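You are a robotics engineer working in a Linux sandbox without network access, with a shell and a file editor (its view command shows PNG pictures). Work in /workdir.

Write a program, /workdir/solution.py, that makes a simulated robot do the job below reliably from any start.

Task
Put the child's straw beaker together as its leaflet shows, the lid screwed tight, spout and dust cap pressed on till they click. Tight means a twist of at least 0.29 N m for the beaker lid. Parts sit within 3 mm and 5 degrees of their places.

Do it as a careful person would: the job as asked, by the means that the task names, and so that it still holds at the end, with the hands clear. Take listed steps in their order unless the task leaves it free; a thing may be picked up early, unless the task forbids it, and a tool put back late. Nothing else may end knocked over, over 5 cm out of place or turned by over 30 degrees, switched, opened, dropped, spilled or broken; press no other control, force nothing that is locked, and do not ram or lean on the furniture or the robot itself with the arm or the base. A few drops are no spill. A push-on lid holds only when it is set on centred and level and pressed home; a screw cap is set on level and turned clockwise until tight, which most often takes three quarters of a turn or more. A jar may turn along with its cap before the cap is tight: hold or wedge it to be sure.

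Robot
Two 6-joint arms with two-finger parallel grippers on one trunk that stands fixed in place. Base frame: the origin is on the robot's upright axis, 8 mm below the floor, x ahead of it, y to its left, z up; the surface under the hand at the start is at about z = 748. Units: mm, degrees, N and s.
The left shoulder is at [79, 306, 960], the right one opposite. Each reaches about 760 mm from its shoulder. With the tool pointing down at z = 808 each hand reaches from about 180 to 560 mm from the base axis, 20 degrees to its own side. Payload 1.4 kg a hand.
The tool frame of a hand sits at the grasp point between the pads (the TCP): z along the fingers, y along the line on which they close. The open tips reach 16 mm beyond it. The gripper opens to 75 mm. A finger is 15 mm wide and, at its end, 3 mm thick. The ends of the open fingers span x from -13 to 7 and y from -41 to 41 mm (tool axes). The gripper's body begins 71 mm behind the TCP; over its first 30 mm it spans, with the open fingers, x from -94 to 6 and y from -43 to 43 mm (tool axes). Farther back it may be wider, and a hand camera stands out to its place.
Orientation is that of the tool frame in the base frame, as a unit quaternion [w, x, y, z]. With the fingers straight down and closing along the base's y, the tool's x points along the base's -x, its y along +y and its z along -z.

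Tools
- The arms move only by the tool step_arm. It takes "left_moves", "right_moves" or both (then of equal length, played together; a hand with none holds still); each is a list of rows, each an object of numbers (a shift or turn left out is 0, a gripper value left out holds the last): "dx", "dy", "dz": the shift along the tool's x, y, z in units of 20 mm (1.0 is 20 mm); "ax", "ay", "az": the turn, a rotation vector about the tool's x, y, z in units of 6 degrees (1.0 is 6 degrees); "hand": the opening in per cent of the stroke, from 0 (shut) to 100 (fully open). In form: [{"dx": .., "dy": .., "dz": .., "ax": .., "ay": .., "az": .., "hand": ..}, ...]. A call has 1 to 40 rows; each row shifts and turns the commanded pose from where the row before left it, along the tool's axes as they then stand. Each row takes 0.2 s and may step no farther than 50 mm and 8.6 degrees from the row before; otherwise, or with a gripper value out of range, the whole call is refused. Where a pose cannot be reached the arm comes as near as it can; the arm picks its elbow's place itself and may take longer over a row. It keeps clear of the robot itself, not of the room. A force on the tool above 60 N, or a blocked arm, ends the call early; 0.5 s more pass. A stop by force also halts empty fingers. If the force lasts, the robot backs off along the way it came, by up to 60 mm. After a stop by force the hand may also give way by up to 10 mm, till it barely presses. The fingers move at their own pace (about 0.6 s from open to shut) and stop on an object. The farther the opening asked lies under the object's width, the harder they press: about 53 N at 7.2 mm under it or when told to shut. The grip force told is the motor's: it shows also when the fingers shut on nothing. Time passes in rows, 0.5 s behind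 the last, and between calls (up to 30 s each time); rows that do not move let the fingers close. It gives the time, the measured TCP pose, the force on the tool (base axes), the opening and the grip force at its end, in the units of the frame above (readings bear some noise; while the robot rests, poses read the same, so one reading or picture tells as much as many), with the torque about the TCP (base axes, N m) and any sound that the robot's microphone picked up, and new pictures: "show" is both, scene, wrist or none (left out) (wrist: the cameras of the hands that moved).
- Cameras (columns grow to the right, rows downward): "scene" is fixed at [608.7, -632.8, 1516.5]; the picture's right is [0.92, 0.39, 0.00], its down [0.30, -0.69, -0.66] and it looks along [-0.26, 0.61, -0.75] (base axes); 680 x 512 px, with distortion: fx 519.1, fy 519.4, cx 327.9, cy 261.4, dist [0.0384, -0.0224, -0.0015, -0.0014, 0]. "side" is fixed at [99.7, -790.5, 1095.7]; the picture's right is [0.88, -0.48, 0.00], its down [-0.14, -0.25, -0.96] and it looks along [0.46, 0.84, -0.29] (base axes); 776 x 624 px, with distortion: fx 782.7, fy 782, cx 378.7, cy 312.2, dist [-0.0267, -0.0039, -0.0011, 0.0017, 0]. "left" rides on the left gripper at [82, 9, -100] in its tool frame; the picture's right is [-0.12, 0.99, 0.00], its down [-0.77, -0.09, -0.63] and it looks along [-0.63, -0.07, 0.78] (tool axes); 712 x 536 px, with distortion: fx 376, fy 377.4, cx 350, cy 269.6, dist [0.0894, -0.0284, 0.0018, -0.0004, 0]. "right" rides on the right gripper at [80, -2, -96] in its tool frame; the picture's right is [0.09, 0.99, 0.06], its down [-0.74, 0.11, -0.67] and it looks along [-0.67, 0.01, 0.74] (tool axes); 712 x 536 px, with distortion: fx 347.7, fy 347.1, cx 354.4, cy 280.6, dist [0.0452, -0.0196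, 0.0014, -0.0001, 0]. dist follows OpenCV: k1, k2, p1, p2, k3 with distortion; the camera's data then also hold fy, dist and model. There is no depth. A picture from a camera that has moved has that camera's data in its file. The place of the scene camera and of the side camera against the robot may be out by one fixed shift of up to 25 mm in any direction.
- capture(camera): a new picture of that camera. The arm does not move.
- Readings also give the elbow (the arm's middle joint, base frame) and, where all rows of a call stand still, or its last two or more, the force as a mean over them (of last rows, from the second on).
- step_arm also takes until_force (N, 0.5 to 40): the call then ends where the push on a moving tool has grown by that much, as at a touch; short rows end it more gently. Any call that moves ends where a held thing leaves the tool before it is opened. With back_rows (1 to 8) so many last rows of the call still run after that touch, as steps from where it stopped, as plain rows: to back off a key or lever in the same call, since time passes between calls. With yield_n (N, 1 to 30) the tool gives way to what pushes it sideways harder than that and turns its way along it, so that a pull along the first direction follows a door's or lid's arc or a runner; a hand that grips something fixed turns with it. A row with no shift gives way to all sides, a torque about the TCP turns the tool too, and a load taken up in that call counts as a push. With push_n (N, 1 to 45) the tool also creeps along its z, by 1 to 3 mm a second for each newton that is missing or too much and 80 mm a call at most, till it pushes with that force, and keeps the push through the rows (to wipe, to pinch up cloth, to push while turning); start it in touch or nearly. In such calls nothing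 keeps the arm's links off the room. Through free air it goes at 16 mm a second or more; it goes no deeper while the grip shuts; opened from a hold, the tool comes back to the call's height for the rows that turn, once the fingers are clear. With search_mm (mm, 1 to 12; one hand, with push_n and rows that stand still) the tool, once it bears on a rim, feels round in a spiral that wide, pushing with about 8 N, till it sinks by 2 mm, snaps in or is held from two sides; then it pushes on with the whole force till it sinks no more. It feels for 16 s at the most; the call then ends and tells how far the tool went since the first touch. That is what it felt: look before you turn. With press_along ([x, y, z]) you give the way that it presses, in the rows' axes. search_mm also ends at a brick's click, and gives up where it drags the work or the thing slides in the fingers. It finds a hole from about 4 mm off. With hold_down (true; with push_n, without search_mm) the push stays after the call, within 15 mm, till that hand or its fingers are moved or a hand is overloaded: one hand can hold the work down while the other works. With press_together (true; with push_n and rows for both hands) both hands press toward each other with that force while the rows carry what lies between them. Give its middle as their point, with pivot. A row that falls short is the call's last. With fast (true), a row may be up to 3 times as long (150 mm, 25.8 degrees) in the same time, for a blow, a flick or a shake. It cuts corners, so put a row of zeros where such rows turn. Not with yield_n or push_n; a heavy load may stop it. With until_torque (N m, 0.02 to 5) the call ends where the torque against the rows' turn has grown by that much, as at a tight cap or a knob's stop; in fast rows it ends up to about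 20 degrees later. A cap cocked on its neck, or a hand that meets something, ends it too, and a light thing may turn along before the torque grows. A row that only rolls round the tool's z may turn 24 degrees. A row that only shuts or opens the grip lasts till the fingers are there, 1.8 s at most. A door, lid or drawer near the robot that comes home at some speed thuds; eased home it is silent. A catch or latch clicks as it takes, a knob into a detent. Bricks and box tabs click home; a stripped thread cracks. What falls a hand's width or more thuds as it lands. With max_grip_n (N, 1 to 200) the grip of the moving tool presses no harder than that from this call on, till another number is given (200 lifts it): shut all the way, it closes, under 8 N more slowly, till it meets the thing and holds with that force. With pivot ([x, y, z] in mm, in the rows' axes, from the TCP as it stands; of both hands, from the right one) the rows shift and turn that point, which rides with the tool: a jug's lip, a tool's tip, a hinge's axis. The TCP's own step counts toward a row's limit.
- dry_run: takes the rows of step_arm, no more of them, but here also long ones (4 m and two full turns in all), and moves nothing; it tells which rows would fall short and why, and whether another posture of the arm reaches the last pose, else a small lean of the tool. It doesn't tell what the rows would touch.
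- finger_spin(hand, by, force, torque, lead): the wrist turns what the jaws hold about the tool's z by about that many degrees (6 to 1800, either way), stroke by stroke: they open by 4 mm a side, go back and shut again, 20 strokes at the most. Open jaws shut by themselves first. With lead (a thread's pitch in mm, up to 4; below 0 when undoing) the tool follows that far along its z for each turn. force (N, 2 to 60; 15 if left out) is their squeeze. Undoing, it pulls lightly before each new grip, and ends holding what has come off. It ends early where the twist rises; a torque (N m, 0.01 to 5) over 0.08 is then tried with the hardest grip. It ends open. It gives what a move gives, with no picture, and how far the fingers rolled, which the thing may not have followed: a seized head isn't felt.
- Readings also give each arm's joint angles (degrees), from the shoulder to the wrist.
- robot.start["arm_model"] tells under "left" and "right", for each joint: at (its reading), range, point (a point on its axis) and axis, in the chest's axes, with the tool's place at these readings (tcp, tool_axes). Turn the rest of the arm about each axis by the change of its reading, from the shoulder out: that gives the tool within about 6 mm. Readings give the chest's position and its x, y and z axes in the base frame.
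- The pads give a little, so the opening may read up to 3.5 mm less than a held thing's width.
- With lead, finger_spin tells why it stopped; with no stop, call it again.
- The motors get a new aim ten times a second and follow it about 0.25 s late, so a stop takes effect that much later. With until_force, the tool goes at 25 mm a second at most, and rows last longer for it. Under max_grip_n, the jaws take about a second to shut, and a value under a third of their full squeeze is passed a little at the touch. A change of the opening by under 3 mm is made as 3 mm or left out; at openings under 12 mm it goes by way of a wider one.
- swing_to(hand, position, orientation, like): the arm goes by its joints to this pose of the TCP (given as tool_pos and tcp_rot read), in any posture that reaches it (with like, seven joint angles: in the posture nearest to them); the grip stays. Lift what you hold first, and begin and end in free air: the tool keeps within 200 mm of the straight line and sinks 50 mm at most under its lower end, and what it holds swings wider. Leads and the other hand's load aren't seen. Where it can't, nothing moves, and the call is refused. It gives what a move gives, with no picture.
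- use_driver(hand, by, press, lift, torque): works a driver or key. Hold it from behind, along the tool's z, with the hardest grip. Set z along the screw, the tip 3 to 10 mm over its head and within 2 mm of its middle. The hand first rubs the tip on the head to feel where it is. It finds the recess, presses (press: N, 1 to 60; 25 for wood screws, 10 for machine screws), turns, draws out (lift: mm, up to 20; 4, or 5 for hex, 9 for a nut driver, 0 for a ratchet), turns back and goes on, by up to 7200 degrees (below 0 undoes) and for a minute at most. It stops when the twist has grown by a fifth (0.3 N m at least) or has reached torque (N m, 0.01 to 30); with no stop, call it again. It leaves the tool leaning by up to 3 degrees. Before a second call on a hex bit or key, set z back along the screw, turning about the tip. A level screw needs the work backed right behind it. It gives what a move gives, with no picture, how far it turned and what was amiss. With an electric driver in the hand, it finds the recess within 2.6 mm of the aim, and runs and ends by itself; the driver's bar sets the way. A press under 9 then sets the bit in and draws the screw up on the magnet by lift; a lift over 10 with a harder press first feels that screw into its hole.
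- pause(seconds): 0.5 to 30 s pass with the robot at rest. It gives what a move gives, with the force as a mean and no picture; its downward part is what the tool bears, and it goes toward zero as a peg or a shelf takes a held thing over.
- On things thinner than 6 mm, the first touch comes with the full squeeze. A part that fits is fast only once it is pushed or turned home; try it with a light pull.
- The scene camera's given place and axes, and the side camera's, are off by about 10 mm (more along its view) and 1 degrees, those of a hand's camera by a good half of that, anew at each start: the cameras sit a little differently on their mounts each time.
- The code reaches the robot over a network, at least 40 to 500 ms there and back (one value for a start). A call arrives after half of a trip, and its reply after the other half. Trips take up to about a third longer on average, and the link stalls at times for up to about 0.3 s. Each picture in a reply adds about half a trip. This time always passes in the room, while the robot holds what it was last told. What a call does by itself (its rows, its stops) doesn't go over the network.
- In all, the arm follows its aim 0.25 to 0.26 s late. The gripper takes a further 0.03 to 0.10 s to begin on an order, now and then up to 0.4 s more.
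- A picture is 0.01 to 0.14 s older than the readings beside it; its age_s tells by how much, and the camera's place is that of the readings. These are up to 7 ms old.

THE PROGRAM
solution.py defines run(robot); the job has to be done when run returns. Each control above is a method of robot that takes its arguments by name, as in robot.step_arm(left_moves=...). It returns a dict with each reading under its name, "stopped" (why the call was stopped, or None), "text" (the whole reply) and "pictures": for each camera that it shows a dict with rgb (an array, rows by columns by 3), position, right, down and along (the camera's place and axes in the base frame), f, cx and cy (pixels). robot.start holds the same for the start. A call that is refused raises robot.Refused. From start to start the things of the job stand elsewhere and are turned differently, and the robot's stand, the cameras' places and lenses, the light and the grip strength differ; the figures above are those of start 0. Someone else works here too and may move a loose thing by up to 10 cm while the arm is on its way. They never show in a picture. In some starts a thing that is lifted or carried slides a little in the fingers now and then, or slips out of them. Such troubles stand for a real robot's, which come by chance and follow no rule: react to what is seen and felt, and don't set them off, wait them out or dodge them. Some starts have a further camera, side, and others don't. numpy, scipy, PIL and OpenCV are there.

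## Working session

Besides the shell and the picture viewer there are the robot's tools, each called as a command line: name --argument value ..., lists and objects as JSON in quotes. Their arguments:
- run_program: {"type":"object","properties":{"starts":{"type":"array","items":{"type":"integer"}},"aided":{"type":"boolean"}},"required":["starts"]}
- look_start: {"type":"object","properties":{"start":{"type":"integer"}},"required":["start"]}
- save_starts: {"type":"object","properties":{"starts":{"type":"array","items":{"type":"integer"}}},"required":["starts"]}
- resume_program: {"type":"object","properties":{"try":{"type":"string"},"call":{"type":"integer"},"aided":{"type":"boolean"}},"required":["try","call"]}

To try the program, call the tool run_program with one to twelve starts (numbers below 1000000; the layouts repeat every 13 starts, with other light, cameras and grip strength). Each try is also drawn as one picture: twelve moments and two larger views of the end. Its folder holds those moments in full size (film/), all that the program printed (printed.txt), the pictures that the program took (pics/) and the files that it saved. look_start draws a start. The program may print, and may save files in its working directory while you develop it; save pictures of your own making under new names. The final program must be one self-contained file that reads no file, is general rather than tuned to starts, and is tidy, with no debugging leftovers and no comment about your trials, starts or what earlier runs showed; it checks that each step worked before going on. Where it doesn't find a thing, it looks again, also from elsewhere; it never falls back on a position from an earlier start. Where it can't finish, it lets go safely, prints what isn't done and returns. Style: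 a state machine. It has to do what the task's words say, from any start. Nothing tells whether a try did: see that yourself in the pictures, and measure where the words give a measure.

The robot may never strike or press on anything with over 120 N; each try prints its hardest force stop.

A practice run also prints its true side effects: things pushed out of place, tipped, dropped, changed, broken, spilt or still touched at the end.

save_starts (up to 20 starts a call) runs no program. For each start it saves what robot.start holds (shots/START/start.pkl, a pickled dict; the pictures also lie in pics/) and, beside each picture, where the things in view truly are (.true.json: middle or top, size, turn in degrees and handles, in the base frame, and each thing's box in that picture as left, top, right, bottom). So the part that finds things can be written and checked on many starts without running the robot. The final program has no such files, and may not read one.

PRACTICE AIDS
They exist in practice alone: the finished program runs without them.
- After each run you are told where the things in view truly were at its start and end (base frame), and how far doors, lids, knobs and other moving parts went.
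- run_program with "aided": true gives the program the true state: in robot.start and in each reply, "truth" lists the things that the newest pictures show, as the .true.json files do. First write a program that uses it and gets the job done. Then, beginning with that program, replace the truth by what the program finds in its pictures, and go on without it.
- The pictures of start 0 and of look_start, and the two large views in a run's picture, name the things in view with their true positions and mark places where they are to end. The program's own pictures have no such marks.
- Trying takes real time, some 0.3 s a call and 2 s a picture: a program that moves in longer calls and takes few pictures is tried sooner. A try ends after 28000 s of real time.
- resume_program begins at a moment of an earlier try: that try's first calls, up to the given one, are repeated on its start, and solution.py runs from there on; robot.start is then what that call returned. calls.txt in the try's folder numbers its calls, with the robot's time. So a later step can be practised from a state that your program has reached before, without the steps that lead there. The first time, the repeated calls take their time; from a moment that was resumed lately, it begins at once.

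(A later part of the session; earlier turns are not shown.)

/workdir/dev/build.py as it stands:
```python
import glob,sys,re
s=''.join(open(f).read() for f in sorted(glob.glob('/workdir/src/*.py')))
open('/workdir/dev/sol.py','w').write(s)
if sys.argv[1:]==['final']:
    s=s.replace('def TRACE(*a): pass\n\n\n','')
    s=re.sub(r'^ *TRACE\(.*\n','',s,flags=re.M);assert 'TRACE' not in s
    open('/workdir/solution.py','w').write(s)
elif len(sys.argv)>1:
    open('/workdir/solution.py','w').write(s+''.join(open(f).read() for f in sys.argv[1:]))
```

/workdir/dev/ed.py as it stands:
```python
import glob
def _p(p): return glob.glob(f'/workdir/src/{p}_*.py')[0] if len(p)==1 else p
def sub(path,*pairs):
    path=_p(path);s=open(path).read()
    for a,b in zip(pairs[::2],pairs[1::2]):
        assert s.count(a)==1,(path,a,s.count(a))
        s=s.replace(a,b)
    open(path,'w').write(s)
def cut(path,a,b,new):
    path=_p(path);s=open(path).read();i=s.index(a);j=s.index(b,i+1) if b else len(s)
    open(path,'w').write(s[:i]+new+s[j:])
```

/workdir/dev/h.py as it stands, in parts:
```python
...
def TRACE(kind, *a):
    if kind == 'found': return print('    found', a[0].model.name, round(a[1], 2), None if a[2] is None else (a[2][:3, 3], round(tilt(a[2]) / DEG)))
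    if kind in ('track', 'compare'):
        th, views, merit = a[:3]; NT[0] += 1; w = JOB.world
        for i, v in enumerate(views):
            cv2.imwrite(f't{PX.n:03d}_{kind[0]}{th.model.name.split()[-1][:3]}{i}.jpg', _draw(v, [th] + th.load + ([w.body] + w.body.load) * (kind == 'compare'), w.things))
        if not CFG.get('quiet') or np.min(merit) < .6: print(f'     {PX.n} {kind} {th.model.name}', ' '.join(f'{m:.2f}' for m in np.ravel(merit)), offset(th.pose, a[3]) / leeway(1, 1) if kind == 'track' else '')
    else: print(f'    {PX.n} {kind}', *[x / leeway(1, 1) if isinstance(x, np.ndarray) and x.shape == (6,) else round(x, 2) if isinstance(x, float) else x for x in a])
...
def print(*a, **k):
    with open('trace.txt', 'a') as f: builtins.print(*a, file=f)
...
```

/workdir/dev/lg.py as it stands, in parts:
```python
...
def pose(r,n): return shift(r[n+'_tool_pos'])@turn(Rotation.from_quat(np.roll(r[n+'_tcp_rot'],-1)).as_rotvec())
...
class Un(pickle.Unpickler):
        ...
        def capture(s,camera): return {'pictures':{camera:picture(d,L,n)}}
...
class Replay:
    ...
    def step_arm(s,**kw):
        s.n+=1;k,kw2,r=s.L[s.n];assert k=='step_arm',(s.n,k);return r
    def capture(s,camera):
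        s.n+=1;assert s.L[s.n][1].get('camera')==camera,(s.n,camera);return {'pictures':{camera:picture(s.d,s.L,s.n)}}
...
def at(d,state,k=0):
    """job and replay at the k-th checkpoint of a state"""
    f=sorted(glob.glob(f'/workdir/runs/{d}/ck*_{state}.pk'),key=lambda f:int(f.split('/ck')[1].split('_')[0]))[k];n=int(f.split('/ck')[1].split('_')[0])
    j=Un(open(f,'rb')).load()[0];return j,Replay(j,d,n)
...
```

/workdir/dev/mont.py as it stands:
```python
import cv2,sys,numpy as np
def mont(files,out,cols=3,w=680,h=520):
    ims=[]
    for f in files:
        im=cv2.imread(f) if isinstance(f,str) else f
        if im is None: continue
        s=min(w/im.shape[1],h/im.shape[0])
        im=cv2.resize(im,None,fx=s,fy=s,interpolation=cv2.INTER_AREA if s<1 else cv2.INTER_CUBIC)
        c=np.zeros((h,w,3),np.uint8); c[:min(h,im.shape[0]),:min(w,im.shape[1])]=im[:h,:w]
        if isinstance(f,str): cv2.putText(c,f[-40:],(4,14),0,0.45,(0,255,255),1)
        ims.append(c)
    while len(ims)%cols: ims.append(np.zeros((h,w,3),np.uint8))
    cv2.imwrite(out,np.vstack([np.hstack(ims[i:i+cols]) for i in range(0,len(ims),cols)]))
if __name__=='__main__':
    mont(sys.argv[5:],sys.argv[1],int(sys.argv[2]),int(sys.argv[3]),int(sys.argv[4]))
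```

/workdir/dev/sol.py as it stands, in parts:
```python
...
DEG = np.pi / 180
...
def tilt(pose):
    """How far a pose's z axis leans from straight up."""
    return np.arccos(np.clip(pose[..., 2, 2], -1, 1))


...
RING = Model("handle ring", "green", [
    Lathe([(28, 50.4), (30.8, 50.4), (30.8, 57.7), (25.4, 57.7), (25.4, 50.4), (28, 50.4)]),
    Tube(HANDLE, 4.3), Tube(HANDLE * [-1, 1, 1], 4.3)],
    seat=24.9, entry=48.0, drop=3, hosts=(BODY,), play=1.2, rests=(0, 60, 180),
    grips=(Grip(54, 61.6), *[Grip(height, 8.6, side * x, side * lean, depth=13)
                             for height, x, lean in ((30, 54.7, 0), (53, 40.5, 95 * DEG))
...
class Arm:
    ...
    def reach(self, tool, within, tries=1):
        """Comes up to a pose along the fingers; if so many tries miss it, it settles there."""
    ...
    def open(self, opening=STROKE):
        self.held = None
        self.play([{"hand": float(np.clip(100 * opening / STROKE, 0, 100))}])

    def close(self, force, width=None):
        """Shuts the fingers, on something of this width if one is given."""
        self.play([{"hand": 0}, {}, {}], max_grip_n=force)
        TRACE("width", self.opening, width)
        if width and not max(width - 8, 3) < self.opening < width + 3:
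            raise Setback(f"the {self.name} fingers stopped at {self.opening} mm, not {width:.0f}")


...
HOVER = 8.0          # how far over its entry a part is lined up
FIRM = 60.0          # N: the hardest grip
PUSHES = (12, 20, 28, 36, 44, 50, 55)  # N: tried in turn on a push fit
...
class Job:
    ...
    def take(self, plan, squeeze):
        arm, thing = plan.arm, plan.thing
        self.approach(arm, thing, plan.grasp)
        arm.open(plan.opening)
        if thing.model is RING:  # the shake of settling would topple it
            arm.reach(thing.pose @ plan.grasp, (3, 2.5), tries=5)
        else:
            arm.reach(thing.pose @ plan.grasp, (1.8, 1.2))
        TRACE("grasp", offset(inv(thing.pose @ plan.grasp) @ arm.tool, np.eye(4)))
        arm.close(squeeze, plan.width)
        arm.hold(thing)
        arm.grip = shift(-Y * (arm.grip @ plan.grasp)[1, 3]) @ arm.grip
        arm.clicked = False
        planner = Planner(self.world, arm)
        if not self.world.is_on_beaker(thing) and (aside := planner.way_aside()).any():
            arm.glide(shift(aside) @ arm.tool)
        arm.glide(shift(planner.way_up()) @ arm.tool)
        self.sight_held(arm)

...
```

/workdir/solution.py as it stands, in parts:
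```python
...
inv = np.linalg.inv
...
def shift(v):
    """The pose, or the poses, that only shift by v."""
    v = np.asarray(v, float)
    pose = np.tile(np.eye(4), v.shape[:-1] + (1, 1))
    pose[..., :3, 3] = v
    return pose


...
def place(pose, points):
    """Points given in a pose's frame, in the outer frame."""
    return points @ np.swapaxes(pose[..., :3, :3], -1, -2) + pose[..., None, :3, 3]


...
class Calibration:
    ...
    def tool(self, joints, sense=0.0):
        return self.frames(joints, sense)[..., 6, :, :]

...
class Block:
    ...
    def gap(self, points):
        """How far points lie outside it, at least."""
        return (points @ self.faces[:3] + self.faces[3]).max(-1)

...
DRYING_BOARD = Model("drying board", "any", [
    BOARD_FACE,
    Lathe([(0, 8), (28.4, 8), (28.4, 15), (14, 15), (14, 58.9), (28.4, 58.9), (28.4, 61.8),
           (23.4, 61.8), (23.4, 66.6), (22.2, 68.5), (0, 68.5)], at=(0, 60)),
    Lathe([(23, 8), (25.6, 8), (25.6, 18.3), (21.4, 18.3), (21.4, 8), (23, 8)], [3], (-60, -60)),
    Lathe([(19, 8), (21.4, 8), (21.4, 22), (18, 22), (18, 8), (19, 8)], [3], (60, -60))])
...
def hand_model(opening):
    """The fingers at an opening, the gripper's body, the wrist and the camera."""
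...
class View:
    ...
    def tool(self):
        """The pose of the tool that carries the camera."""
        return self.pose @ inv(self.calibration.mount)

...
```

View /tmp/m.jpg

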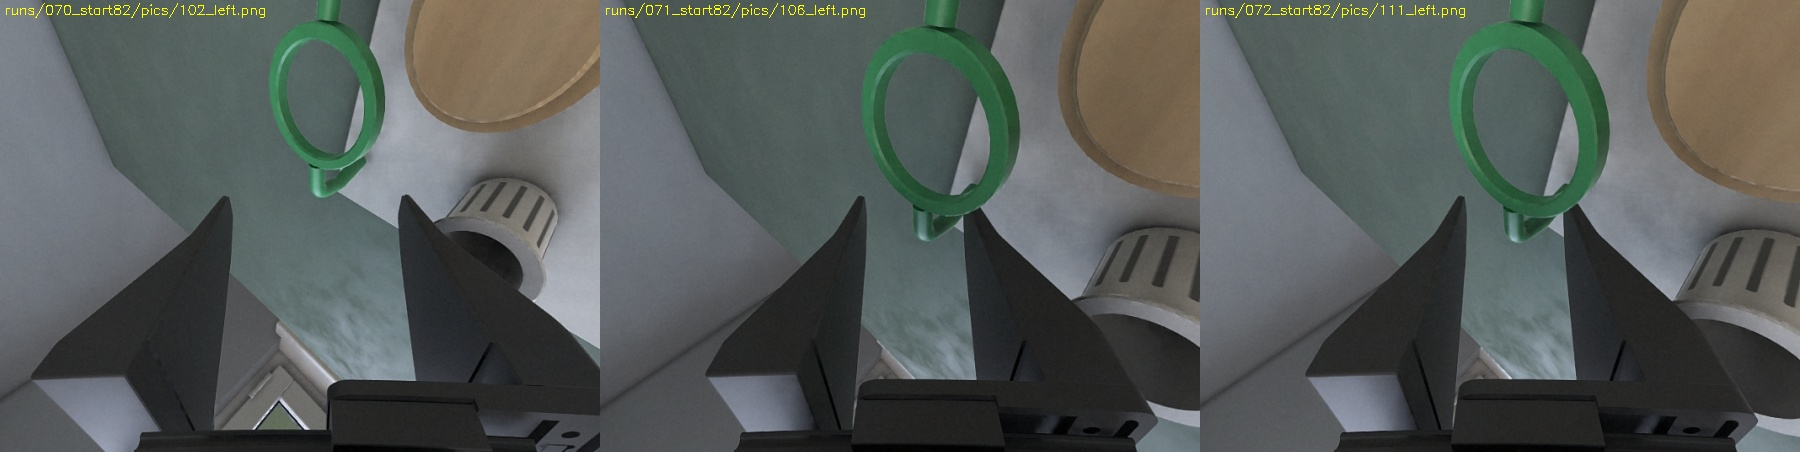

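```bash
cd /workdir && python3 dev/build.py dev/h.py && cp dev/final_070.py solution.py && ls -d runs/063_* | tr '\n' ' '; cat > /tmp/g.py <<'E'
import sys,time; sys.path.insert(0,'/workdir/dev')
from lg import *
d=sorted(glob.glob('/workdir/runs/063_*'))[0].split('/')[-1]
j,R=at(d,'PICK',1);p=j.plan;W=j.world;ring=p.thing;tool=ring.pose@p.grasp
print(d,p.opening,tool.round(2))
def gaps(tool,op,th):
    P=place(inv(tool),th.points);return np.array([b.gap(P).min() for b in hand_model(round(op)).shapes]).round(1)
for b,op in ((0,44),(5,44),(5,34)):
    t=tool@shift(-b*np.sign(tool[2,1])*Y)
    for th in [ring,W.parts[2]]+[x for x in W.boards if x.model is DRYING_BOARD]: print(b,op,th.model.name,gaps(t,op,th))
for b in (0,5):
  for ex in (-3,0,3):
    t=tool@shift(-b*np.sign(tool[2,1])*Y+ex*X);G=np.array([gaps(t,op,ring)[:4] for op in range(44,0,-1)])
    print('bias',b,'x',ex,'touch at',[44-np.argmax(np.minimum(G[:,k],G[:,k+2])<0) for k in (0,1)])
E
cd dev && python3 /tmp/g.py
```

```text
runs/063_start1005 runs/063_start1018 runs/063_start1031 runs/063_start1044 runs/063_start1057 runs/063_start1070 063_start1005 44.0645443399556 [[ -0.02  -0.77   0.64 717.56]
 [ -1.     0.04   0.03 181.09]
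 [ -0.05  -0.64  -0.77 799.26]
 [  0.     0.     0.     1.  ]]
0 44 handle ring [  6.9   9.4   7.9  14.6  33.  102.   57. ]
0 44 fruit strainer [19.2 68.7  5.9 68.9 10.8 63.  33.3]
0 44 drying board [17.5 37.5 32.9 50.6 30.9 64.4 24.7]
5 44 handle ring [  8.7   7.7  10.4  12.8  33.  102.   57. ]
5 44 fruit strainer [17.1 63.7  1.2 63.9  8.2 63.  31.3]
5 44 drying board [15.4 34.8 30.8 47.7 30.9 64.4 22.7]
5 34 handle ring [  6.9   5.5   7.9   9.8  33.  102.   57. ]
5 34 fruit strainer [19.2 58.7  5.9 58.9  9.3 63.  31.3]
5 34 drying board [17.5 32.1 32.9 44.4 30.9 64.4 22.7]
bias 0 x -3 touch at [np.int64(18), np.int64(7)]
bias 0 x 0 touch at [np.int64(14), np.int64(7)]
bias 0 x 3 touch at [np.int64(11), np.int64(7)]
bias 5 x -3 touch at [np.int64(8), np.int64(17)]
bias 5 x 0 touch at [np.int64(4), np.int64(17)]
bias 5 x 3 touch at [np.int64(1), np.int64(17)]
```

```bash
cd /workdir && python3 - <<'E'
import sys; sys.path.insert(0,'dev')
from ed import *
cut('g','''        arm.open(plan.opening)
        if thing.model is RING:''','''        TRACE("grasp"''','''        tool = thing.pose @ plan.grasp
        if thing.model is RING:  # it would topple at a shake, or if the lower finger came first
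            bias = (plan.opening - plan.width) / 5 * tool[2, 1] * (tilt(thing.pose) < 20 * DEG)
            arm.open(plan.opening - 2 * abs(bias))
            arm.reach(tool @ shift(-bias * Y), (3, 2.5), tries=5)
        else:
            arm.open(plan.opening)
            arm.reach(tool, (1.8, 1.2))
''')
E
echo '{"setbacks":1,"load":1}' > dev/cfg.json; python3 dev/build.py dev/h.py
```

```text
(no output)
```

run_program --starts '[82,1070,17,30,43,56,69,1018]' --aided true

```text
start 82: the program ran to its end; ended at 456 s after 207 calls; force stops 0; side effects: none; picture: runs/073_start82/film.png
truly, at the start (base frame, mm): straw beaker body middle [520.0, -122.0, 787.0], turned 117.0 degrees; handle ring middle [718.0, 142.0, 775.0], turned -97.0 degrees; fruit strainer middle [644.0, 196.0, 773.0], turned 91.0 degrees; sealing ring middle [535.0, 86.0, 761.0], turned 52.0 degrees; straw middle [476.0, -437.0, 802.0], turned 78.0 degrees; beaker lid middle [561.0, -372.0, 764.0], turned 90.0 degrees; spout middle [483.0, -360.0, 760.0], turned -167.0 degrees; dust cap middle [358.0, -314.0, 772.0], turned -15.0 degrees; straw board middle [460.0, -371.0, 764.0], turned -114.0 degrees
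truly, at the end (base frame, mm): straw beaker body middle [430.0, -116.0, 787.0], turned 117.0 degrees; handle ring middle [430.0, -117.0, 793.0], turned -100.0 degrees; fruit strainer middle [644.0, 196.0, 773.0], turned 91.0 degrees; sealing ring middle [536.0, 86.0, 761.0], turned 52.0 degrees; straw middle [476.0, -437.0, 802.0], turned 78.0 degrees; beaker lid middle [561.0, -372.0, 764.0], turned 90.0 degrees; spout middle [483.0, -360.0, 760.0], turned -167.0 degrees; dust cap middle [358.0, -314.0, 772.0], turned -15.0 degrees; drying board middle [603.0, 128.0, 773.0], turned -103.0 degrees; straw board middle [460.0, -371.0, 764.0], turned -114.0 degrees; beaker leaflet middle [824.0, -163.0, 874.0], turned -114.0 degrees
SETBACK 83 PICK (0): the left fingers stopped at 0.0 mm, not 8
END 207 cpu=164 ["the fruit strainer isn't fitted"]

start 1070: the program ran to its end; ended at 387 s after 171 calls; force stops 0; side effects: none; picture: runs/073_start1070/film.png
truly, at the start (base frame, mm): straw beaker body middle [520.0, -122.0, 787.0], turned 117.0 degrees; handle ring middle [718.0, 142.0, 775.0], turned -97.0 degrees; fruit strainer middle [644.0, 196.0, 773.0], turned 91.0 degrees; sealing ring middle [535.0, 86.0, 761.0], turned 52.0 degrees; straw middle [476.0, -437.0, 802.0], turned 78.0 degrees; beaker lid middle [561.0, -372.0, 764.0], turned 90.0 degrees; spout middle [485.0, -360.0, 760.0], turned -161.0 degrees; dust cap middle [358.0, -314.0, 772.0], turned -15.0 degrees; straw board middle [460.0, -371.0, 764.0], turned -114.0 degrees
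truly, at the end (base frame, mm): straw beaker body middle [431.0, -115.0, 787.0], turned 117.0 degrees; handle ring middle [431.0, -115.0, 793.0], turned 164.0 degrees; fruit strainer middle [643.0, 196.0, 773.0], turned 91.0 degrees; sealing ring middle [535.0, 86.0, 761.0], turned 52.0 degrees; straw middle [476.0, -437.0, 802.0], turned 78.0 degrees; beaker lid middle [561.0, -372.0, 764.0], turned 90.0 degrees; spout middle [485.0, -360.0, 760.0], turned -161.0 degrees; dust cap middle [358.0, -314.0, 772.0], turned -15.0 degrees; straw board middle [460.0, -371.0, 764.0], turned -114.0 degrees; drying board middle [602.0, 128.0, 773.0], turned -103.0 degrees; beaker leaflet middle [824.0, -163.0, 874.0], turned -114.0 degrees
END 171 cpu=112 ["the fruit strainer isn't fitted"]

start 17: the program ran to its end; ended at 295 s after 111 calls; force stops 0; side effects: none; picture: runs/073_start17/film.png
truly, at the start (base frame, mm): straw beaker body middle [520.0, -122.0, 787.0], turned 117.0 degrees; handle ring middle [718.0, 142.0, 775.0], turned -97.0 degrees; fruit strainer middle [644.0, 196.0, 773.0], turned 91.0 degrees; sealing ring middle [535.0, 86.0, 761.0], turned 52.0 degrees; straw middle [476.0, -437.0, 802.0], turned 78.0 degrees; beaker lid middle [561.0, -372.0, 764.0], turned 90.0 degrees; spout middle [490.0, -354.0, 759.0], turned 75.0 degrees; dust cap middle [358.0, -314.0, 772.0], turned -15.0 degrees; straw board middle [460.0, -371.0, 764.0], turned -114.0 degrees
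truly, at the end (base frame, mm): straw beaker body middle [436.0, -111.0, 787.0], turned 116.0 degrees; handle ring middle [437.0, -111.0, 793.0], turned -165.0 degrees; fruit strainer middle [644.0, 196.0, 773.0], turned 91.0 degrees; sealing ring middle [535.0, 86.0, 761.0], turned 52.0 degrees; straw middle [476.0, -437.0, 802.0], turned 78.0 degrees; beaker lid middle [561.0, -372.0, 764.0], turned 90.0 degrees; spout middle [490.0, -354.0, 759.0], turned 75.0 degrees; dust cap middle [358.0, -314.0, 772.0], turned -15.0 degrees; straw board middle [460.0, -371.0, 764.0], turned -114.0 degrees; drying board middle [602.0, 128.0, 773.0], turned -103.0 degrees; beaker leaflet middle [824.0, -163.0, 874.0], turned -114.0 degrees
END 111 cpu=97 ["the fruit strainer isn't fitted"]

start 30: the program ran to its end; ended at 417 s after 164 calls; force stops 0; side effects: straw cup ring is still touched; picture: runs/073_start30/film.png
truly, at the start (base frame, mm): straw beaker body middle [520.0, -122.0, 787.0], turned 117.0 degrees; handle ring middle [718.0, 142.0, 775.0], turned -97.0 degrees; fruit strainer middle [644.0, 196.0, 773.0], turned 91.0 degrees; sealing ring middle [535.0, 86.0, 761.0], turned 52.0 degrees; straw middle [476.0, -437.0, 802.0], turned 78.0 degrees; beaker lid middle [561.0, -372.0, 764.0], turned 90.0 degrees; spout middle [487.0, -355.0, 759.0], turned 130.0 degrees; dust cap middle [358.0, -314.0, 772.0], turned -15.0 degrees; straw board middle [460.0, -371.0, 764.0], turned -114.0 degrees
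truly, at the end (base frame, mm): straw beaker body middle [429.0, -121.0, 787.0], turned 117.0 degrees; handle ring middle [466.0, -36.0, 770.0], turned -98.0 degrees; fruit strainer middle [644.0, 196.0, 773.0], turned 91.0 degrees; sealing ring middle [535.0, 86.0, 761.0], turned 52.0 degrees; straw middle [476.0, -437.0, 802.0], turned 78.0 degrees; beaker lid middle [561.0, -372.0, 764.0], turned 90.0 degrees; spout middle [487.0, -355.0, 759.0], turned 130.0 degrees; dust cap middle [358.0, -314.0, 772.0], turned -15.0 degrees; drying board middle [602.0, 128.0, 773.0], turned -103.0 degrees; straw board middle [460.0, -371.0, 764.0], turned -114.0 degrees; beaker leaflet middle [824.0, -163.0, 874.0], turned -114.0 degrees
SETBACK 99 PUT_DOWN (0): the handle ring isn't seen where it should be
SETBACK 164 PICK (0): the right fingers stopped at 11.5 mm, not 8
END 164 cpu=129 ["the handle ring isn't fitted"]

start 43: the program ran to its end; ended at 466 s after 168 calls; force stops 0; side effects: none; picture: runs/073_start43/film.png
truly, at the start (base frame, mm): straw beaker body middle [520.0, -122.0, 787.0], turned 117.0 degrees; handle ring middle [718.0, 142.0, 775.0], turned -97.0 degrees; fruit strainer middle [644.0, 196.0, 773.0], turned 91.0 degrees; sealing ring middle [535.0, 86.0, 761.0], turned 52.0 degrees; straw middle [476.0, -437.0, 802.0], turned 78.0 degrees; beaker lid middle [561.0, -372.0, 764.0], turned 90.0 degrees; spout middle [483.0, -360.0, 760.0], turned -167.0 degrees; dust cap middle [358.0, -314.0, 772.0], turned -15.0 degrees; straw board middle [460.0, -371.0, 764.0], turned -114.0 degrees
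truly, at the end (base frame, mm): straw beaker body middle [431.0, -113.0, 787.0], turned 117.0 degrees; handle ring middle [449.0, -27.0, 757.0], turned -107.0 degrees; fruit strainer middle [640.0, 196.0, 773.0], turned 92.0 degrees; sealing ring middle [536.0, 86.0, 761.0], turned 52.0 degrees; straw middle [476.0, -437.0, 802.0], turned 78.0 degrees; beaker lid middle [561.0, -372.0, 764.0], turned 90.0 degrees; spout middle [483.0, -360.0, 760.0], turned -167.0 degrees; dust cap middle [358.0, -314.0, 772.0], turned -15.0 degrees; drying board middle [603.0, 128.0, 773.0], turned -103.0 degrees; straw board middle [460.0, -371.0, 764.0], turned -114.0 degrees; beaker leaflet middle [824.0, -163.0, 874.0], turned -114.0 degrees
SETBACK 87 PICK (0): the left fingers stopped at 0.0 mm, not 8
SETBACK 168 PUT_DOWN (0): the handle ring isn't seen where it should be
END 168 cpu=168 ["the handle ring isn't fitted"]

start 56: the program ran to its end; ended at 305 s after 148 calls; force stops 0; side effects: none; picture: runs/073_start56/film.png
truly, at the start (base frame, mm): straw beaker body middle [520.0, -122.0, 787.0], turned 117.0 degrees; handle ring middle [718.0, 142.0, 775.0], turned -97.0 degrees; fruit strainer middle [644.0, 196.0, 773.0], turned 91.0 degrees; sealing ring middle [535.0, 86.0, 761.0], turned 52.0 degrees; straw middle [476.0, -437.0, 802.0], turned 78.0 degrees; beaker lid middle [561.0, -372.0, 764.0], turned 90.0 degrees; spout middle [483.0, -360.0, 760.0], turned -167.0 degrees; dust cap middle [358.0, -314.0, 772.0], turned -15.0 degrees; straw board middle [460.0, -371.0, 764.0], turned -114.0 degrees; drying board middle [602.0, 128.0, 773.0], turned -103.0 degrees
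truly, at the end (base frame, mm): straw beaker body middle [429.0, -116.0, 787.0], turned 117.0 degrees; handle ring middle [735.0, 145.0, 760.0], turned -112.0 degrees; fruit strainer middle [641.0, 196.0, 773.0], turned 92.0 degrees; sealing ring middle [535.0, 86.0, 761.0], turned 52.0 degrees; straw middle [476.0, -437.0, 802.0], turned 78.0 degrees; beaker lid middle [561.0, -372.0, 764.0], turned 90.0 degrees; spout middle [483.0, -360.0, 760.0], turned -167.0 degrees; dust cap middle [358.0, -314.0, 772.0], turned -15.0 degrees; straw board middle [460.0, -371.0, 764.0], turned -114.0 degrees
SETBACK 85 PICK (0): the left fingers stopped at 0.0 mm, not 8
SETBACK 148 PICK (0): the next part can't be reached
END 148 cpu=792 ["the handle ring isn't fitted"]

start 69: the program ran to its end; ended at 501 s after 180 calls; force stops 0; side effects: none; picture: runs/073_start69/film.png
truly, at the start (base frame, mm): straw beaker body middle [520.0, -122.0, 787.0], turned 117.0 degrees; handle ring middle [718.0, 142.0, 775.0], turned -97.0 degrees; fruit strainer middle [643.0, 196.0, 773.0], turned 91.0 degrees; sealing ring middle [535.0, 86.0, 761.0], turned 52.0 degrees; straw middle [476.0, -437.0, 802.0], turned 78.0 degrees; beaker lid middle [562.0, -372.0, 764.0], turned 90.0 degrees; spout middle [491.0, -354.0, 759.0], turned 75.0 degrees; dust cap middle [358.0, -314.0, 772.0], turned -15.0 degrees; straw board middle [460.0, -371.0, 764.0], turned -114.0 degrees
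truly, at the end (base frame, mm): straw beaker body middle [430.0, -116.0, 787.0], turned 117.0 degrees; handle ring middle [534.0, -199.0, 757.0], turned 57.0 degrees; fruit strainer middle [643.0, 196.0, 773.0], turned 91.0 degrees; sealing ring middle [535.0, 86.0, 761.0], turned 52.0 degrees; straw middle [476.0, -437.0, 802.0], turned 78.0 degrees; beaker lid middle [562.0, -372.0, 764.0], turned 90.0 degrees; spout middle [491.0, -354.0, 759.0], turned 75.0 degrees; dust cap middle [358.0, -314.0, 772.0], turned -15.0 degrees; straw board middle [460.0, -371.0, 764.0], turned -114.0 degrees; beaker leaflet middle [824.0, -162.0, 874.0], turned -114.0 degrees; drying board middle [602.0, 129.0, 773.0], turned -103.0 degrees
SETBACK 98 PUT_DOWN (0): the handle ring isn't seen where it should be
SETBACK 180 PUT_DOWN (0): the handle ring isn't seen where it should be
END 180 cpu=135 ["the handle ring isn't fitted"]

start 1018: the program ran to its end; ended at 501 s after 205 calls; force stops 0; side effects: straw cup ring is still touched; picture: runs/073_start1018/film.png
truly, at the start (base frame, mm): straw beaker body middle [520.0, -122.0, 787.0], turned 117.0 degrees; handle ring middle [718.0, 142.0, 775.0], turned -97.0 degrees; fruit strainer middle [644.0, 196.0, 773.0], turned 91.0 degrees; sealing ring middle [535.0, 86.0, 761.0], turned 52.0 degrees; straw middle [476.0, -437.0, 802.0], turned 78.0 degrees; beaker lid middle [561.0, -372.0, 764.0], turned 90.0 degrees; spout middle [487.0, -359.0, 760.0], turned -168.0 degrees; dust cap middle [358.0, -314.0, 772.0], turned -15.0 degrees; straw board middle [460.0, -371.0, 764.0], turned -114.0 degrees
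truly, at the end (base frame, mm): straw beaker body middle [396.0, -87.0, 793.0], turned 132.0 degrees; handle ring middle [397.0, -83.0, 798.0], turned -145.0 degrees; fruit strainer middle [644.0, 196.0, 773.0], turned 91.0 degrees; sealing ring middle [535.0, 86.0, 761.0], turned 52.0 degrees; straw middle [476.0, -437.0, 802.0], turned 78.0 degrees; beaker lid middle [561.0, -372.0, 764.0], turned 90.0 degrees; spout middle [487.0, -359.0, 760.0], turned -168.0 degrees; dust cap middle [358.0, -314.0, 772.0], turned -15.0 degrees; straw board middle [460.0, -371.0, 764.0], turned -114.0 degrees; drying board middle [602.0, 128.0, 773.0], turned -103.0 degrees; beaker leaflet middle [824.0, -163.0, 874.0], turned -114.0 degrees
SETBACK 61 PICK (0): the beaker body isn't seen where it should be
SETBACK 205 SET_ON (0): the left arm stopped: stopped in row 12 (left hand): the arm was blocked (hand on something outside); the commanded pose is now the measured one
END 205 cpu=91 ["the handle ring isn't fitted"]
```

```bash
cd /workdir && cp dev/final_070.py solution.py; python3 dev/st.py 073 | grep . | cut -c1-260; for d in runs/073_*; do grep -h "PICK handle" -A12 $d/trace.txt | grep -A2 grasp | tr -s ' ' | tr '\n' ' ' | cut -c1-170; echo; done
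```

```text
073_start17 | 58 body r c2 p10 put | 75 ring l c102 p40 h d0.7,-2 s0.5,0.8 LOW 88than0.21 
073_start30 | 58 body r c2 p10 put | 77 ring l c102 p40 put <<99 PUT_DOWN (0): the handle ring isn't seen where it should be>> | 157 ring r c72 p40 <<164 PICK (0): the right fingers stopped at 11.5 mm, not 8>> LOW 90than0.15 99than0.11 
073_start43 | 58 body r c2 p10 put | 76 ring l c102 p40 <<87 PICK (0): the left fingers stopped at 0.0 mm, not 8>> | 150 ring l c138 p5 put <<168 PUT_DOWN (0): the handle ring isn't seen where it should b>> LOW 168than0.08 
073_start56 | 58 body r c2 p10 put | 74 ring l c101 p40 <<85 PICK (0): the left fingers stopped at 0.0 mm, not 8>> | PICK? <<148 PICK (0): the next part can't be reached>> LOW  
073_start69 | 58 body r c2 p10 put | 77 ring l c102 p40 put <<98 PUT_DOWN (0): the handle ring isn't seen where it should be>> | 160 ring l c69 p40 put <<180 PUT_DOWN (0): the handle ring isn't seen where it should b>> LOW 89than0.16 98than0.07 180than0.16 
073_start82 | 58 body r c2 p10 put | 74 ring l c102 p40 <<83 PICK (0): the left fingers stopped at 0.0 mm, not 8>> | 146 ring l c132 p15 put | 165 ring r c7 p10 h h d0.5,-0! d1.0,-3 s0.4,0.5 LOW  
073_start1018 | 58 body r c2 p10 <<61 PICK (0): the beaker body isn't seen where it should be>> | 118 body r c7 p20 put | 141 ring l c102 p40 h h !stops so far: 1, sto <<205 SET_ON (0): the left arm stopped: stopped in row 12 (left >> LOW 61tbea0.05 153than0.2
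073_start1070 | 58 body r c2 p10 put | 75 ring l c102 p40 h d2.6,1! d3.1,1! h h d1.9,0! d1.1,1! h h h h h d1.5,-3 s0.9,0.9 LOW 87than0.35 93than0.41 
 150 grasp [ 1.1 3.5 -1.4 0.4 0. 0.1]  151 width 8.9 8.05  153 track handle ring 0.20 [0. 0. 0. 0. 0. 0.] 

 84 grasp [-0.2 2.2 -0.4 0.3 -0.2 -0.1]  85 width 10.1 8.05  87 track handle ring 0.35 [-8.1 1.2 -3.9 -3.1 -0.9 -4. ] 

 85 grasp [ 0.7 3.3 -0.4 0.4 0.1 0.2]  86 width 9.2 8.04  88 track handle ring 0.21 [0. 0. 0. 0. 0. 0.] 

 87 grasp [-0.2 4.3 0. 1. 0. -0. ]  88 width 8.0 8.04  90 track handle ring 0.15 [0. 0. 0. 0. 0. 0.] --  163 grasp [-2.7 0. -0.7 0.4 -0.2 0. ]  164 width 11.5 8.04 SETBAC

 86 grasp [ 0. 3.3 -0.7 0.6 0.1 -0. ]  87 width 0.0 8.03 SETBACK 87 PICK (0): the left fingers stopped at 0.0 mm, not 8 --  156 grasp [-1.3 1.5 -0.2 0.1 -0.3 -0. ]  157 w

 84 grasp [ 0.6 3. 0.1 0.7 -0. 0.1]  85 width 0.0 8.05 SETBACK 85 PICK (0): the left fingers stopped at 0.0 mm, not 8 

 86 grasp [-0.7 5.2 -0.3 0.1 -0. 0.1]  87 width 7.9 8.03  89 track handle ring 0.16 [0. 0. 0. 0. 0. 0.] --  167 grasp [-0.7 0.3 0.1 -0. -0.6 -0.2]  168 width 10.0 8.03  1

 82 grasp [0.7 3.2 0.2 0.2 0.2 0.2]  83 width 0.0 8.03 SETBACK 83 PICK (0): the left fingers stopped at 0.0 mm, not 8 --  153 grasp [-0.6 -1.6 -0.3 0.7 -0.3 0.2]  154 wid
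```

```bash
cd /workdir; cat > dev/peek.py <<'E'
def run(robot):
    for w in (None, 24, 20, 16, 12, 0):
        r = robot.start if w is None else robot.step_arm(left_moves=[{"hand": w / .75}], max_grip_n=30)
        c = robot.capture(camera="left")
        print(w, r["left_width"], [(t["centre"], t["yaw"], t["tilt"]) for t in c["truth"] if t["name"] == "handle ring"])
E
cp dev/peek.py solution.py
```

```text
(no output)
```

resume_program --try "070_start82" --call 87 --aided true

```text
start 82: the program ran to its end; ended at 202 s after 11 calls; force stops 0; side effects: straw cup ring is still touched; picture: runs/074_start82/film.png
truly, at the start (base frame, mm): straw beaker body middle [520.0, -122.0, 787.0], turned 117.0 degrees; handle ring middle [718.0, 142.0, 775.0], turned -97.0 degrees; fruit strainer middle [644.0, 196.0, 773.0], turned 91.0 degrees; sealing ring middle [535.0, 86.0, 761.0], turned 52.0 degrees; straw middle [476.0, -437.0, 802.0], turned 78.0 degrees; beaker lid middle [561.0, -372.0, 764.0], turned 90.0 degrees; spout middle [483.0, -360.0, 760.0], turned -167.0 degrees; dust cap middle [358.0, -314.0, 772.0], turned -15.0 degrees; straw board middle [460.0, -371.0, 764.0], turned -114.0 degrees
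truly, at the end (base frame, mm): straw beaker body middle [430.0, -115.0, 787.0], turned 117.0 degrees; handle ring middle [727.0, 140.0, 773.0], turned -106.0 degrees; fruit strainer middle [644.0, 196.0, 773.0], turned 91.0 degrees; sealing ring middle [535.0, 86.0, 761.0], turned 52.0 degrees; straw middle [476.0, -437.0, 802.0], turned 78.0 degrees; beaker lid middle [561.0, -372.0, 764.0], turned 90.0 degrees; spout middle [483.0, -360.0, 760.0], turned -167.0 degrees; dust cap middle [358.0, -314.0, 772.0], turned -15.0 degrees; drying board middle [602.0, 128.0, 773.0], turned -103.0 degrees; straw board middle [460.0, -371.0, 764.0], turned -114.0 degrees; beaker leaflet middle [824.0, -163.0, 874.0], turned -114.0 degrees
None 44.0 [([718.0, 142.0, 775.0], -97.0, 0)]
24 23.5 [([724.0, 141.0, 775.0], -98.0, 11)]
20 19.5 [([722.0, 142.0, 775.0], -99.0, 6)]
16 15.5 [([720.0, 142.0, 775.0], -101.0, 1)]
12 11.6 [([722.0, 143.0, 770.0], -113.0, 20)]
0 6.9 [([727.0, 140.0, 773.0], -106.0, 21)]
```

resume_program --try "073_start82" --call 82 --aided true

```text
start 82: the program ran to its end; ended at 183 s after 11 calls; force stops 0; side effects: straw cup ring is still touched; picture: runs/075_start82/film.png
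truly, at the start (base frame, mm): straw beaker body middle [520.0, -122.0, 787.0], turned 117.0 degrees; handle ring middle [718.0, 142.0, 775.0], turned -97.0 degrees; fruit strainer middle [644.0, 196.0, 773.0], turned 91.0 degrees; sealing ring middle [535.0, 86.0, 761.0], turned 52.0 degrees; straw middle [476.0, -437.0, 802.0], turned 78.0 degrees; beaker lid middle [561.0, -372.0, 764.0], turned 90.0 degrees; spout middle [483.0, -360.0, 760.0], turned -167.0 degrees; dust cap middle [358.0, -314.0, 772.0], turned -15.0 degrees; straw board middle [460.0, -371.0, 764.0], turned -114.0 degrees
truly, at the end (base frame, mm): straw beaker body middle [430.0, -116.0, 787.0], turned 117.0 degrees; handle ring middle [730.0, 139.0, 779.0], turned -96.0 degrees; fruit strainer middle [644.0, 196.0, 773.0], turned 91.0 degrees; sealing ring middle [535.0, 86.0, 761.0], turned 52.0 degrees; straw middle [476.0, -437.0, 802.0], turned 78.0 degrees; beaker lid middle [561.0, -372.0, 764.0], turned 90.0 degrees; spout middle [483.0, -360.0, 760.0], turned -167.0 degrees; dust cap middle [358.0, -314.0, 772.0], turned -15.0 degrees; drying board middle [602.0, 128.0, 773.0], turned -103.0 degrees; straw board middle [460.0, -371.0, 764.0], turned -114.0 degrees; beaker leaflet middle [824.0, -163.0, 874.0], turned -114.0 degrees
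None 35.0 [([718.0, 142.0, 775.0], -97.0, 0)]
24 25.5 [([718.0, 142.0, 775.0], -97.0, 0)]
20 20.5 [([718.0, 142.0, 775.0], -97.0, 0)]
16 15.5 [([713.0, 143.0, 774.0], -119.0, 41)]
12 10.4 [([719.0, 141.0, 773.0], -107.0, 31)]
0 7.5 [([730.0, 139.0, 779.0], -96.0, 42)]
```

```bash
cd /workdir && cp dev/final_070.py solution.py; python3 - <<'E'
import sys,glob,cv2,os; sys.path.insert(0,'dev')
from mont import mont
ims=[]
for d in ('074','075'):
    F=sorted(glob.glob(f'runs/{d}_start82/pics/*left.png'),key=lambda f:int(os.path.basename(f).split('_')[0]))[-6:]
    ims+=[cv2.imread(f)[0:360,230:530] for f in F]
mont(ims,'/tmp/m.jpg',6,260,312)
E
```

```text
(no output)
```

View /tmp/m.jpg

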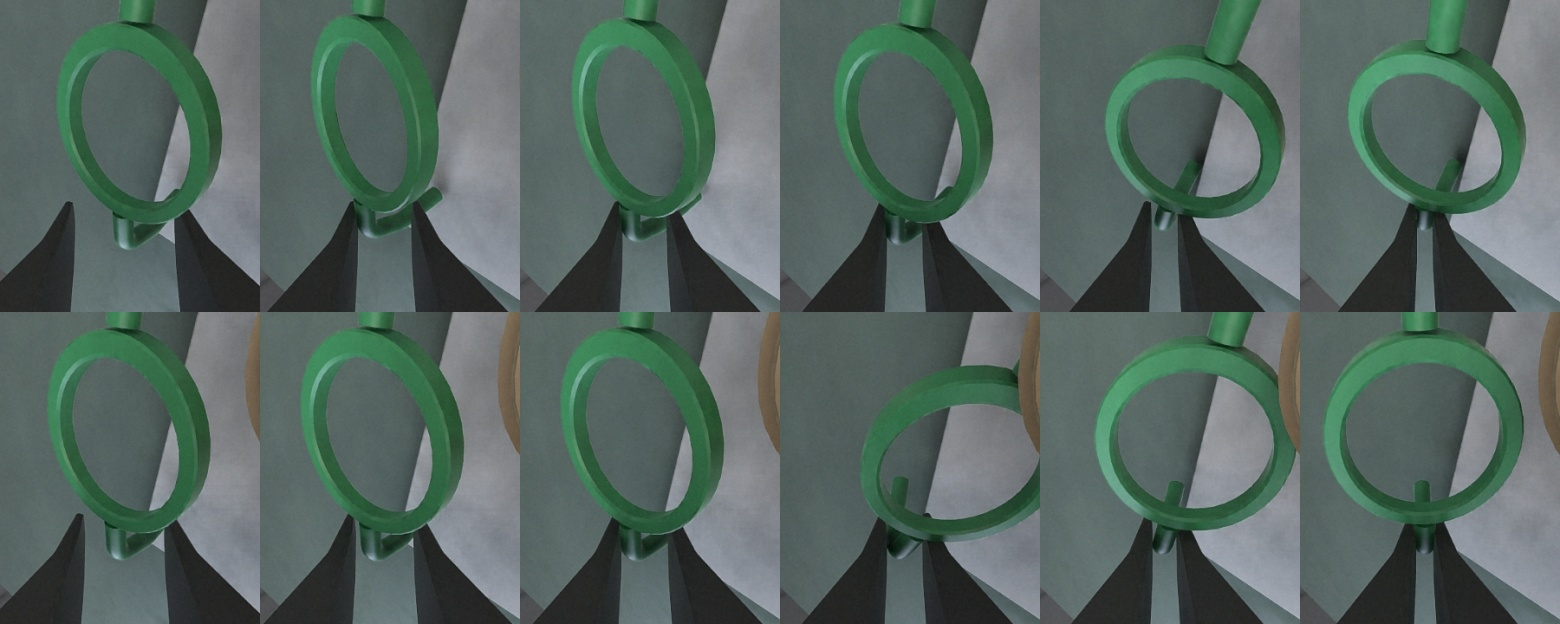

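```bash
cd /workdir; cat > dev/peek.py <<'E'
def run(robot):
    for f in (3, 30):
        r = robot.step_arm(left_moves=[{"hand": 0}, {}, {}], max_grip_n=f)
        c = robot.capture(camera="left")
        print(f, r["time"], r["left_width"], [(t["centre"], t["yaw"], t["tilt"]) for t in c["truth"] if t["name"] == "handle ring"])
E
cp dev/peek.py solution.py
```

```text
(no output)
```

resume_program --try "070_start82" --call 87 --aided true

```text
start 82: the program ran to its end; ended at 201 s after 4 calls; force stops 0; side effects: straw cup ring is still touched; picture: runs/076_start82/film.png
truly, at the start (base frame, mm): straw beaker body middle [520.0, -122.0, 787.0], turned 117.0 degrees; handle ring middle [718.0, 142.0, 775.0], turned -97.0 degrees; fruit strainer middle [644.0, 196.0, 773.0], turned 91.0 degrees; sealing ring middle [535.0, 86.0, 761.0], turned 52.0 degrees; straw middle [476.0, -437.0, 802.0], turned 78.0 degrees; beaker lid middle [561.0, -372.0, 764.0], turned 90.0 degrees; spout middle [483.0, -360.0, 760.0], turned -167.0 degrees; dust cap middle [358.0, -314.0, 772.0], turned -15.0 degrees; straw board middle [460.0, -371.0, 764.0], turned -114.0 degrees
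truly, at the end (base frame, mm): straw beaker body middle [430.0, -115.0, 787.0], turned 117.0 degrees; handle ring middle [727.0, 139.0, 775.0], turned -103.0 degrees; fruit strainer middle [644.0, 196.0, 773.0], turned 91.0 degrees; sealing ring middle [535.0, 86.0, 761.0], turned 52.0 degrees; straw middle [476.0, -437.0, 802.0], turned 78.0 degrees; beaker lid middle [561.0, -372.0, 764.0], turned 90.0 degrees; spout middle [483.0, -360.0, 760.0], turned -167.0 degrees; dust cap middle [358.0, -314.0, 772.0], turned -15.0 degrees; drying board middle [602.0, 128.0, 773.0], turned -103.0 degrees; straw board middle [460.0, -371.0, 764.0], turned -114.0 degrees; beaker leaflet middle [824.0, -163.0, 874.0], turned -114.0 degrees
3 199.9 8.0 [([728.0, 139.0, 775.0], -103.0, 26)]
30 201.2 7.6 [([727.0, 139.0, 775.0], -103.0, 26)]
```

resume_program --try "073_start82" --call 82 --aided true

```text
start 82: the program ran to its end; ended at 182 s after 4 calls; force stops 0; side effects: none; picture: runs/077_start82/film.png
truly, at the start (base frame, mm): straw beaker body middle [520.0, -122.0, 787.0], turned 117.0 degrees; handle ring middle [718.0, 142.0, 775.0], turned -97.0 degrees; fruit strainer middle [644.0, 196.0, 773.0], turned 91.0 degrees; sealing ring middle [535.0, 86.0, 761.0], turned 52.0 degrees; straw middle [476.0, -437.0, 802.0], turned 78.0 degrees; beaker lid middle [561.0, -372.0, 764.0], turned 90.0 degrees; spout middle [483.0, -360.0, 760.0], turned -167.0 degrees; dust cap middle [358.0, -314.0, 772.0], turned -15.0 degrees; straw board middle [460.0, -371.0, 764.0], turned -114.0 degrees
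truly, at the end (base frame, mm): straw beaker body middle [430.0, -116.0, 787.0], turned 117.0 degrees; handle ring middle [742.0, 137.0, 760.0], turned -99.0 degrees; fruit strainer middle [644.0, 196.0, 773.0], turned 91.0 degrees; sealing ring middle [535.0, 86.0, 761.0], turned 52.0 degrees; straw middle [476.0, -437.0, 802.0], turned 78.0 degrees; beaker lid middle [561.0, -372.0, 764.0], turned 90.0 degrees; spout middle [483.0, -360.0, 760.0], turned -167.0 degrees; dust cap middle [358.0, -314.0, 772.0], turned -15.0 degrees; drying board middle [602.0, 128.0, 773.0], turned -103.0 degrees; straw board middle [460.0, -371.0, 764.0], turned -114.0 degrees; beaker leaflet middle [824.0, -163.0, 874.0], turned -114.0 degrees
3 181.1 0.0 [([742.0, 137.0, 760.0], -99.0, 51)]
30 182.3 0.0 [([742.0, 137.0, 760.0], -99.0, 51)]
```

resume_program --try "073_start56" --call 84 --aided true

```text
start 56: the program ran to its end; ended at 194 s after 4 calls; force stops 0; side effects: none; picture: runs/078_start56/film.png
truly, at the start (base frame, mm): straw beaker body middle [520.0, -122.0, 787.0], turned 117.0 degrees; handle ring middle [718.0, 142.0, 775.0], turned -97.0 degrees; fruit strainer middle [644.0, 196.0, 773.0], turned 91.0 degrees; sealing ring middle [535.0, 86.0, 761.0], turned 52.0 degrees; straw middle [476.0, -437.0, 802.0], turned 78.0 degrees; beaker lid middle [561.0, -372.0, 764.0], turned 90.0 degrees; spout middle [483.0, -360.0, 760.0], turned -167.0 degrees; dust cap middle [358.0, -314.0, 772.0], turned -15.0 degrees; straw board middle [460.0, -371.0, 764.0], turned -114.0 degrees; drying board middle [602.0, 128.0, 773.0], turned -103.0 degrees
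truly, at the end (base frame, mm): straw beaker body middle [429.0, -116.0, 787.0], turned 117.0 degrees; handle ring middle [735.0, 147.0, 760.0], turned -111.0 degrees; fruit strainer middle [641.0, 196.0, 773.0], turned 92.0 degrees; sealing ring middle [535.0, 86.0, 761.0], turned 52.0 degrees; straw middle [476.0, -437.0, 802.0], turned 78.0 degrees; beaker lid middle [561.0, -372.0, 764.0], turned 90.0 degrees; spout middle [483.0, -360.0, 760.0], turned -167.0 degrees; dust cap middle [358.0, -314.0, 772.0], turned -15.0 degrees; drying board middle [602.0, 128.0, 773.0], turned -103.0 degrees; straw board middle [460.0, -371.0, 764.0], turned -114.0 degrees; beaker leaflet middle [824.0, -163.0, 874.0], turned -114.0 degrees
3 192.5 0.0 [([735.0, 147.0, 760.0], -111.0, 51)]
30 193.8 0.0 [([735.0, 147.0, 760.0], -111.0, 51)]
```

```bash
cd /workdir && cp dev/final_070.py solution.py
```

```text
(no output)
```

```bash
cd /workdir && python3 - <<'E'
import sys; sys.path.insert(0,'dev')
from ed import *
cut('g','''        tool = thing.pose @ plan.grasp
        if thing.model is RING:''','''        TRACE("grasp"''','''        arm.open(plan.opening)
        if thing.model is RING:  # the shake of settling, or a quick squeeze, would topple it
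            arm.reach(thing.pose @ plan.grasp, (3, 2.5), tries=5)
            arm.close(GENTLE)
        else:
            arm.reach(thing.pose @ plan.grasp, (1.8, 1.2))
''')
sub('g','''FIRM = 60.0 ''','''GENTLE = 3.0         # N: a grip with which the fingers shut slowly
FIRM = 60.0 ''')
E
echo '{"setbacks":2,"load":1}' > dev/cfg.json; python3 dev/build.py dev/h.py
```

```text
(no output)
```

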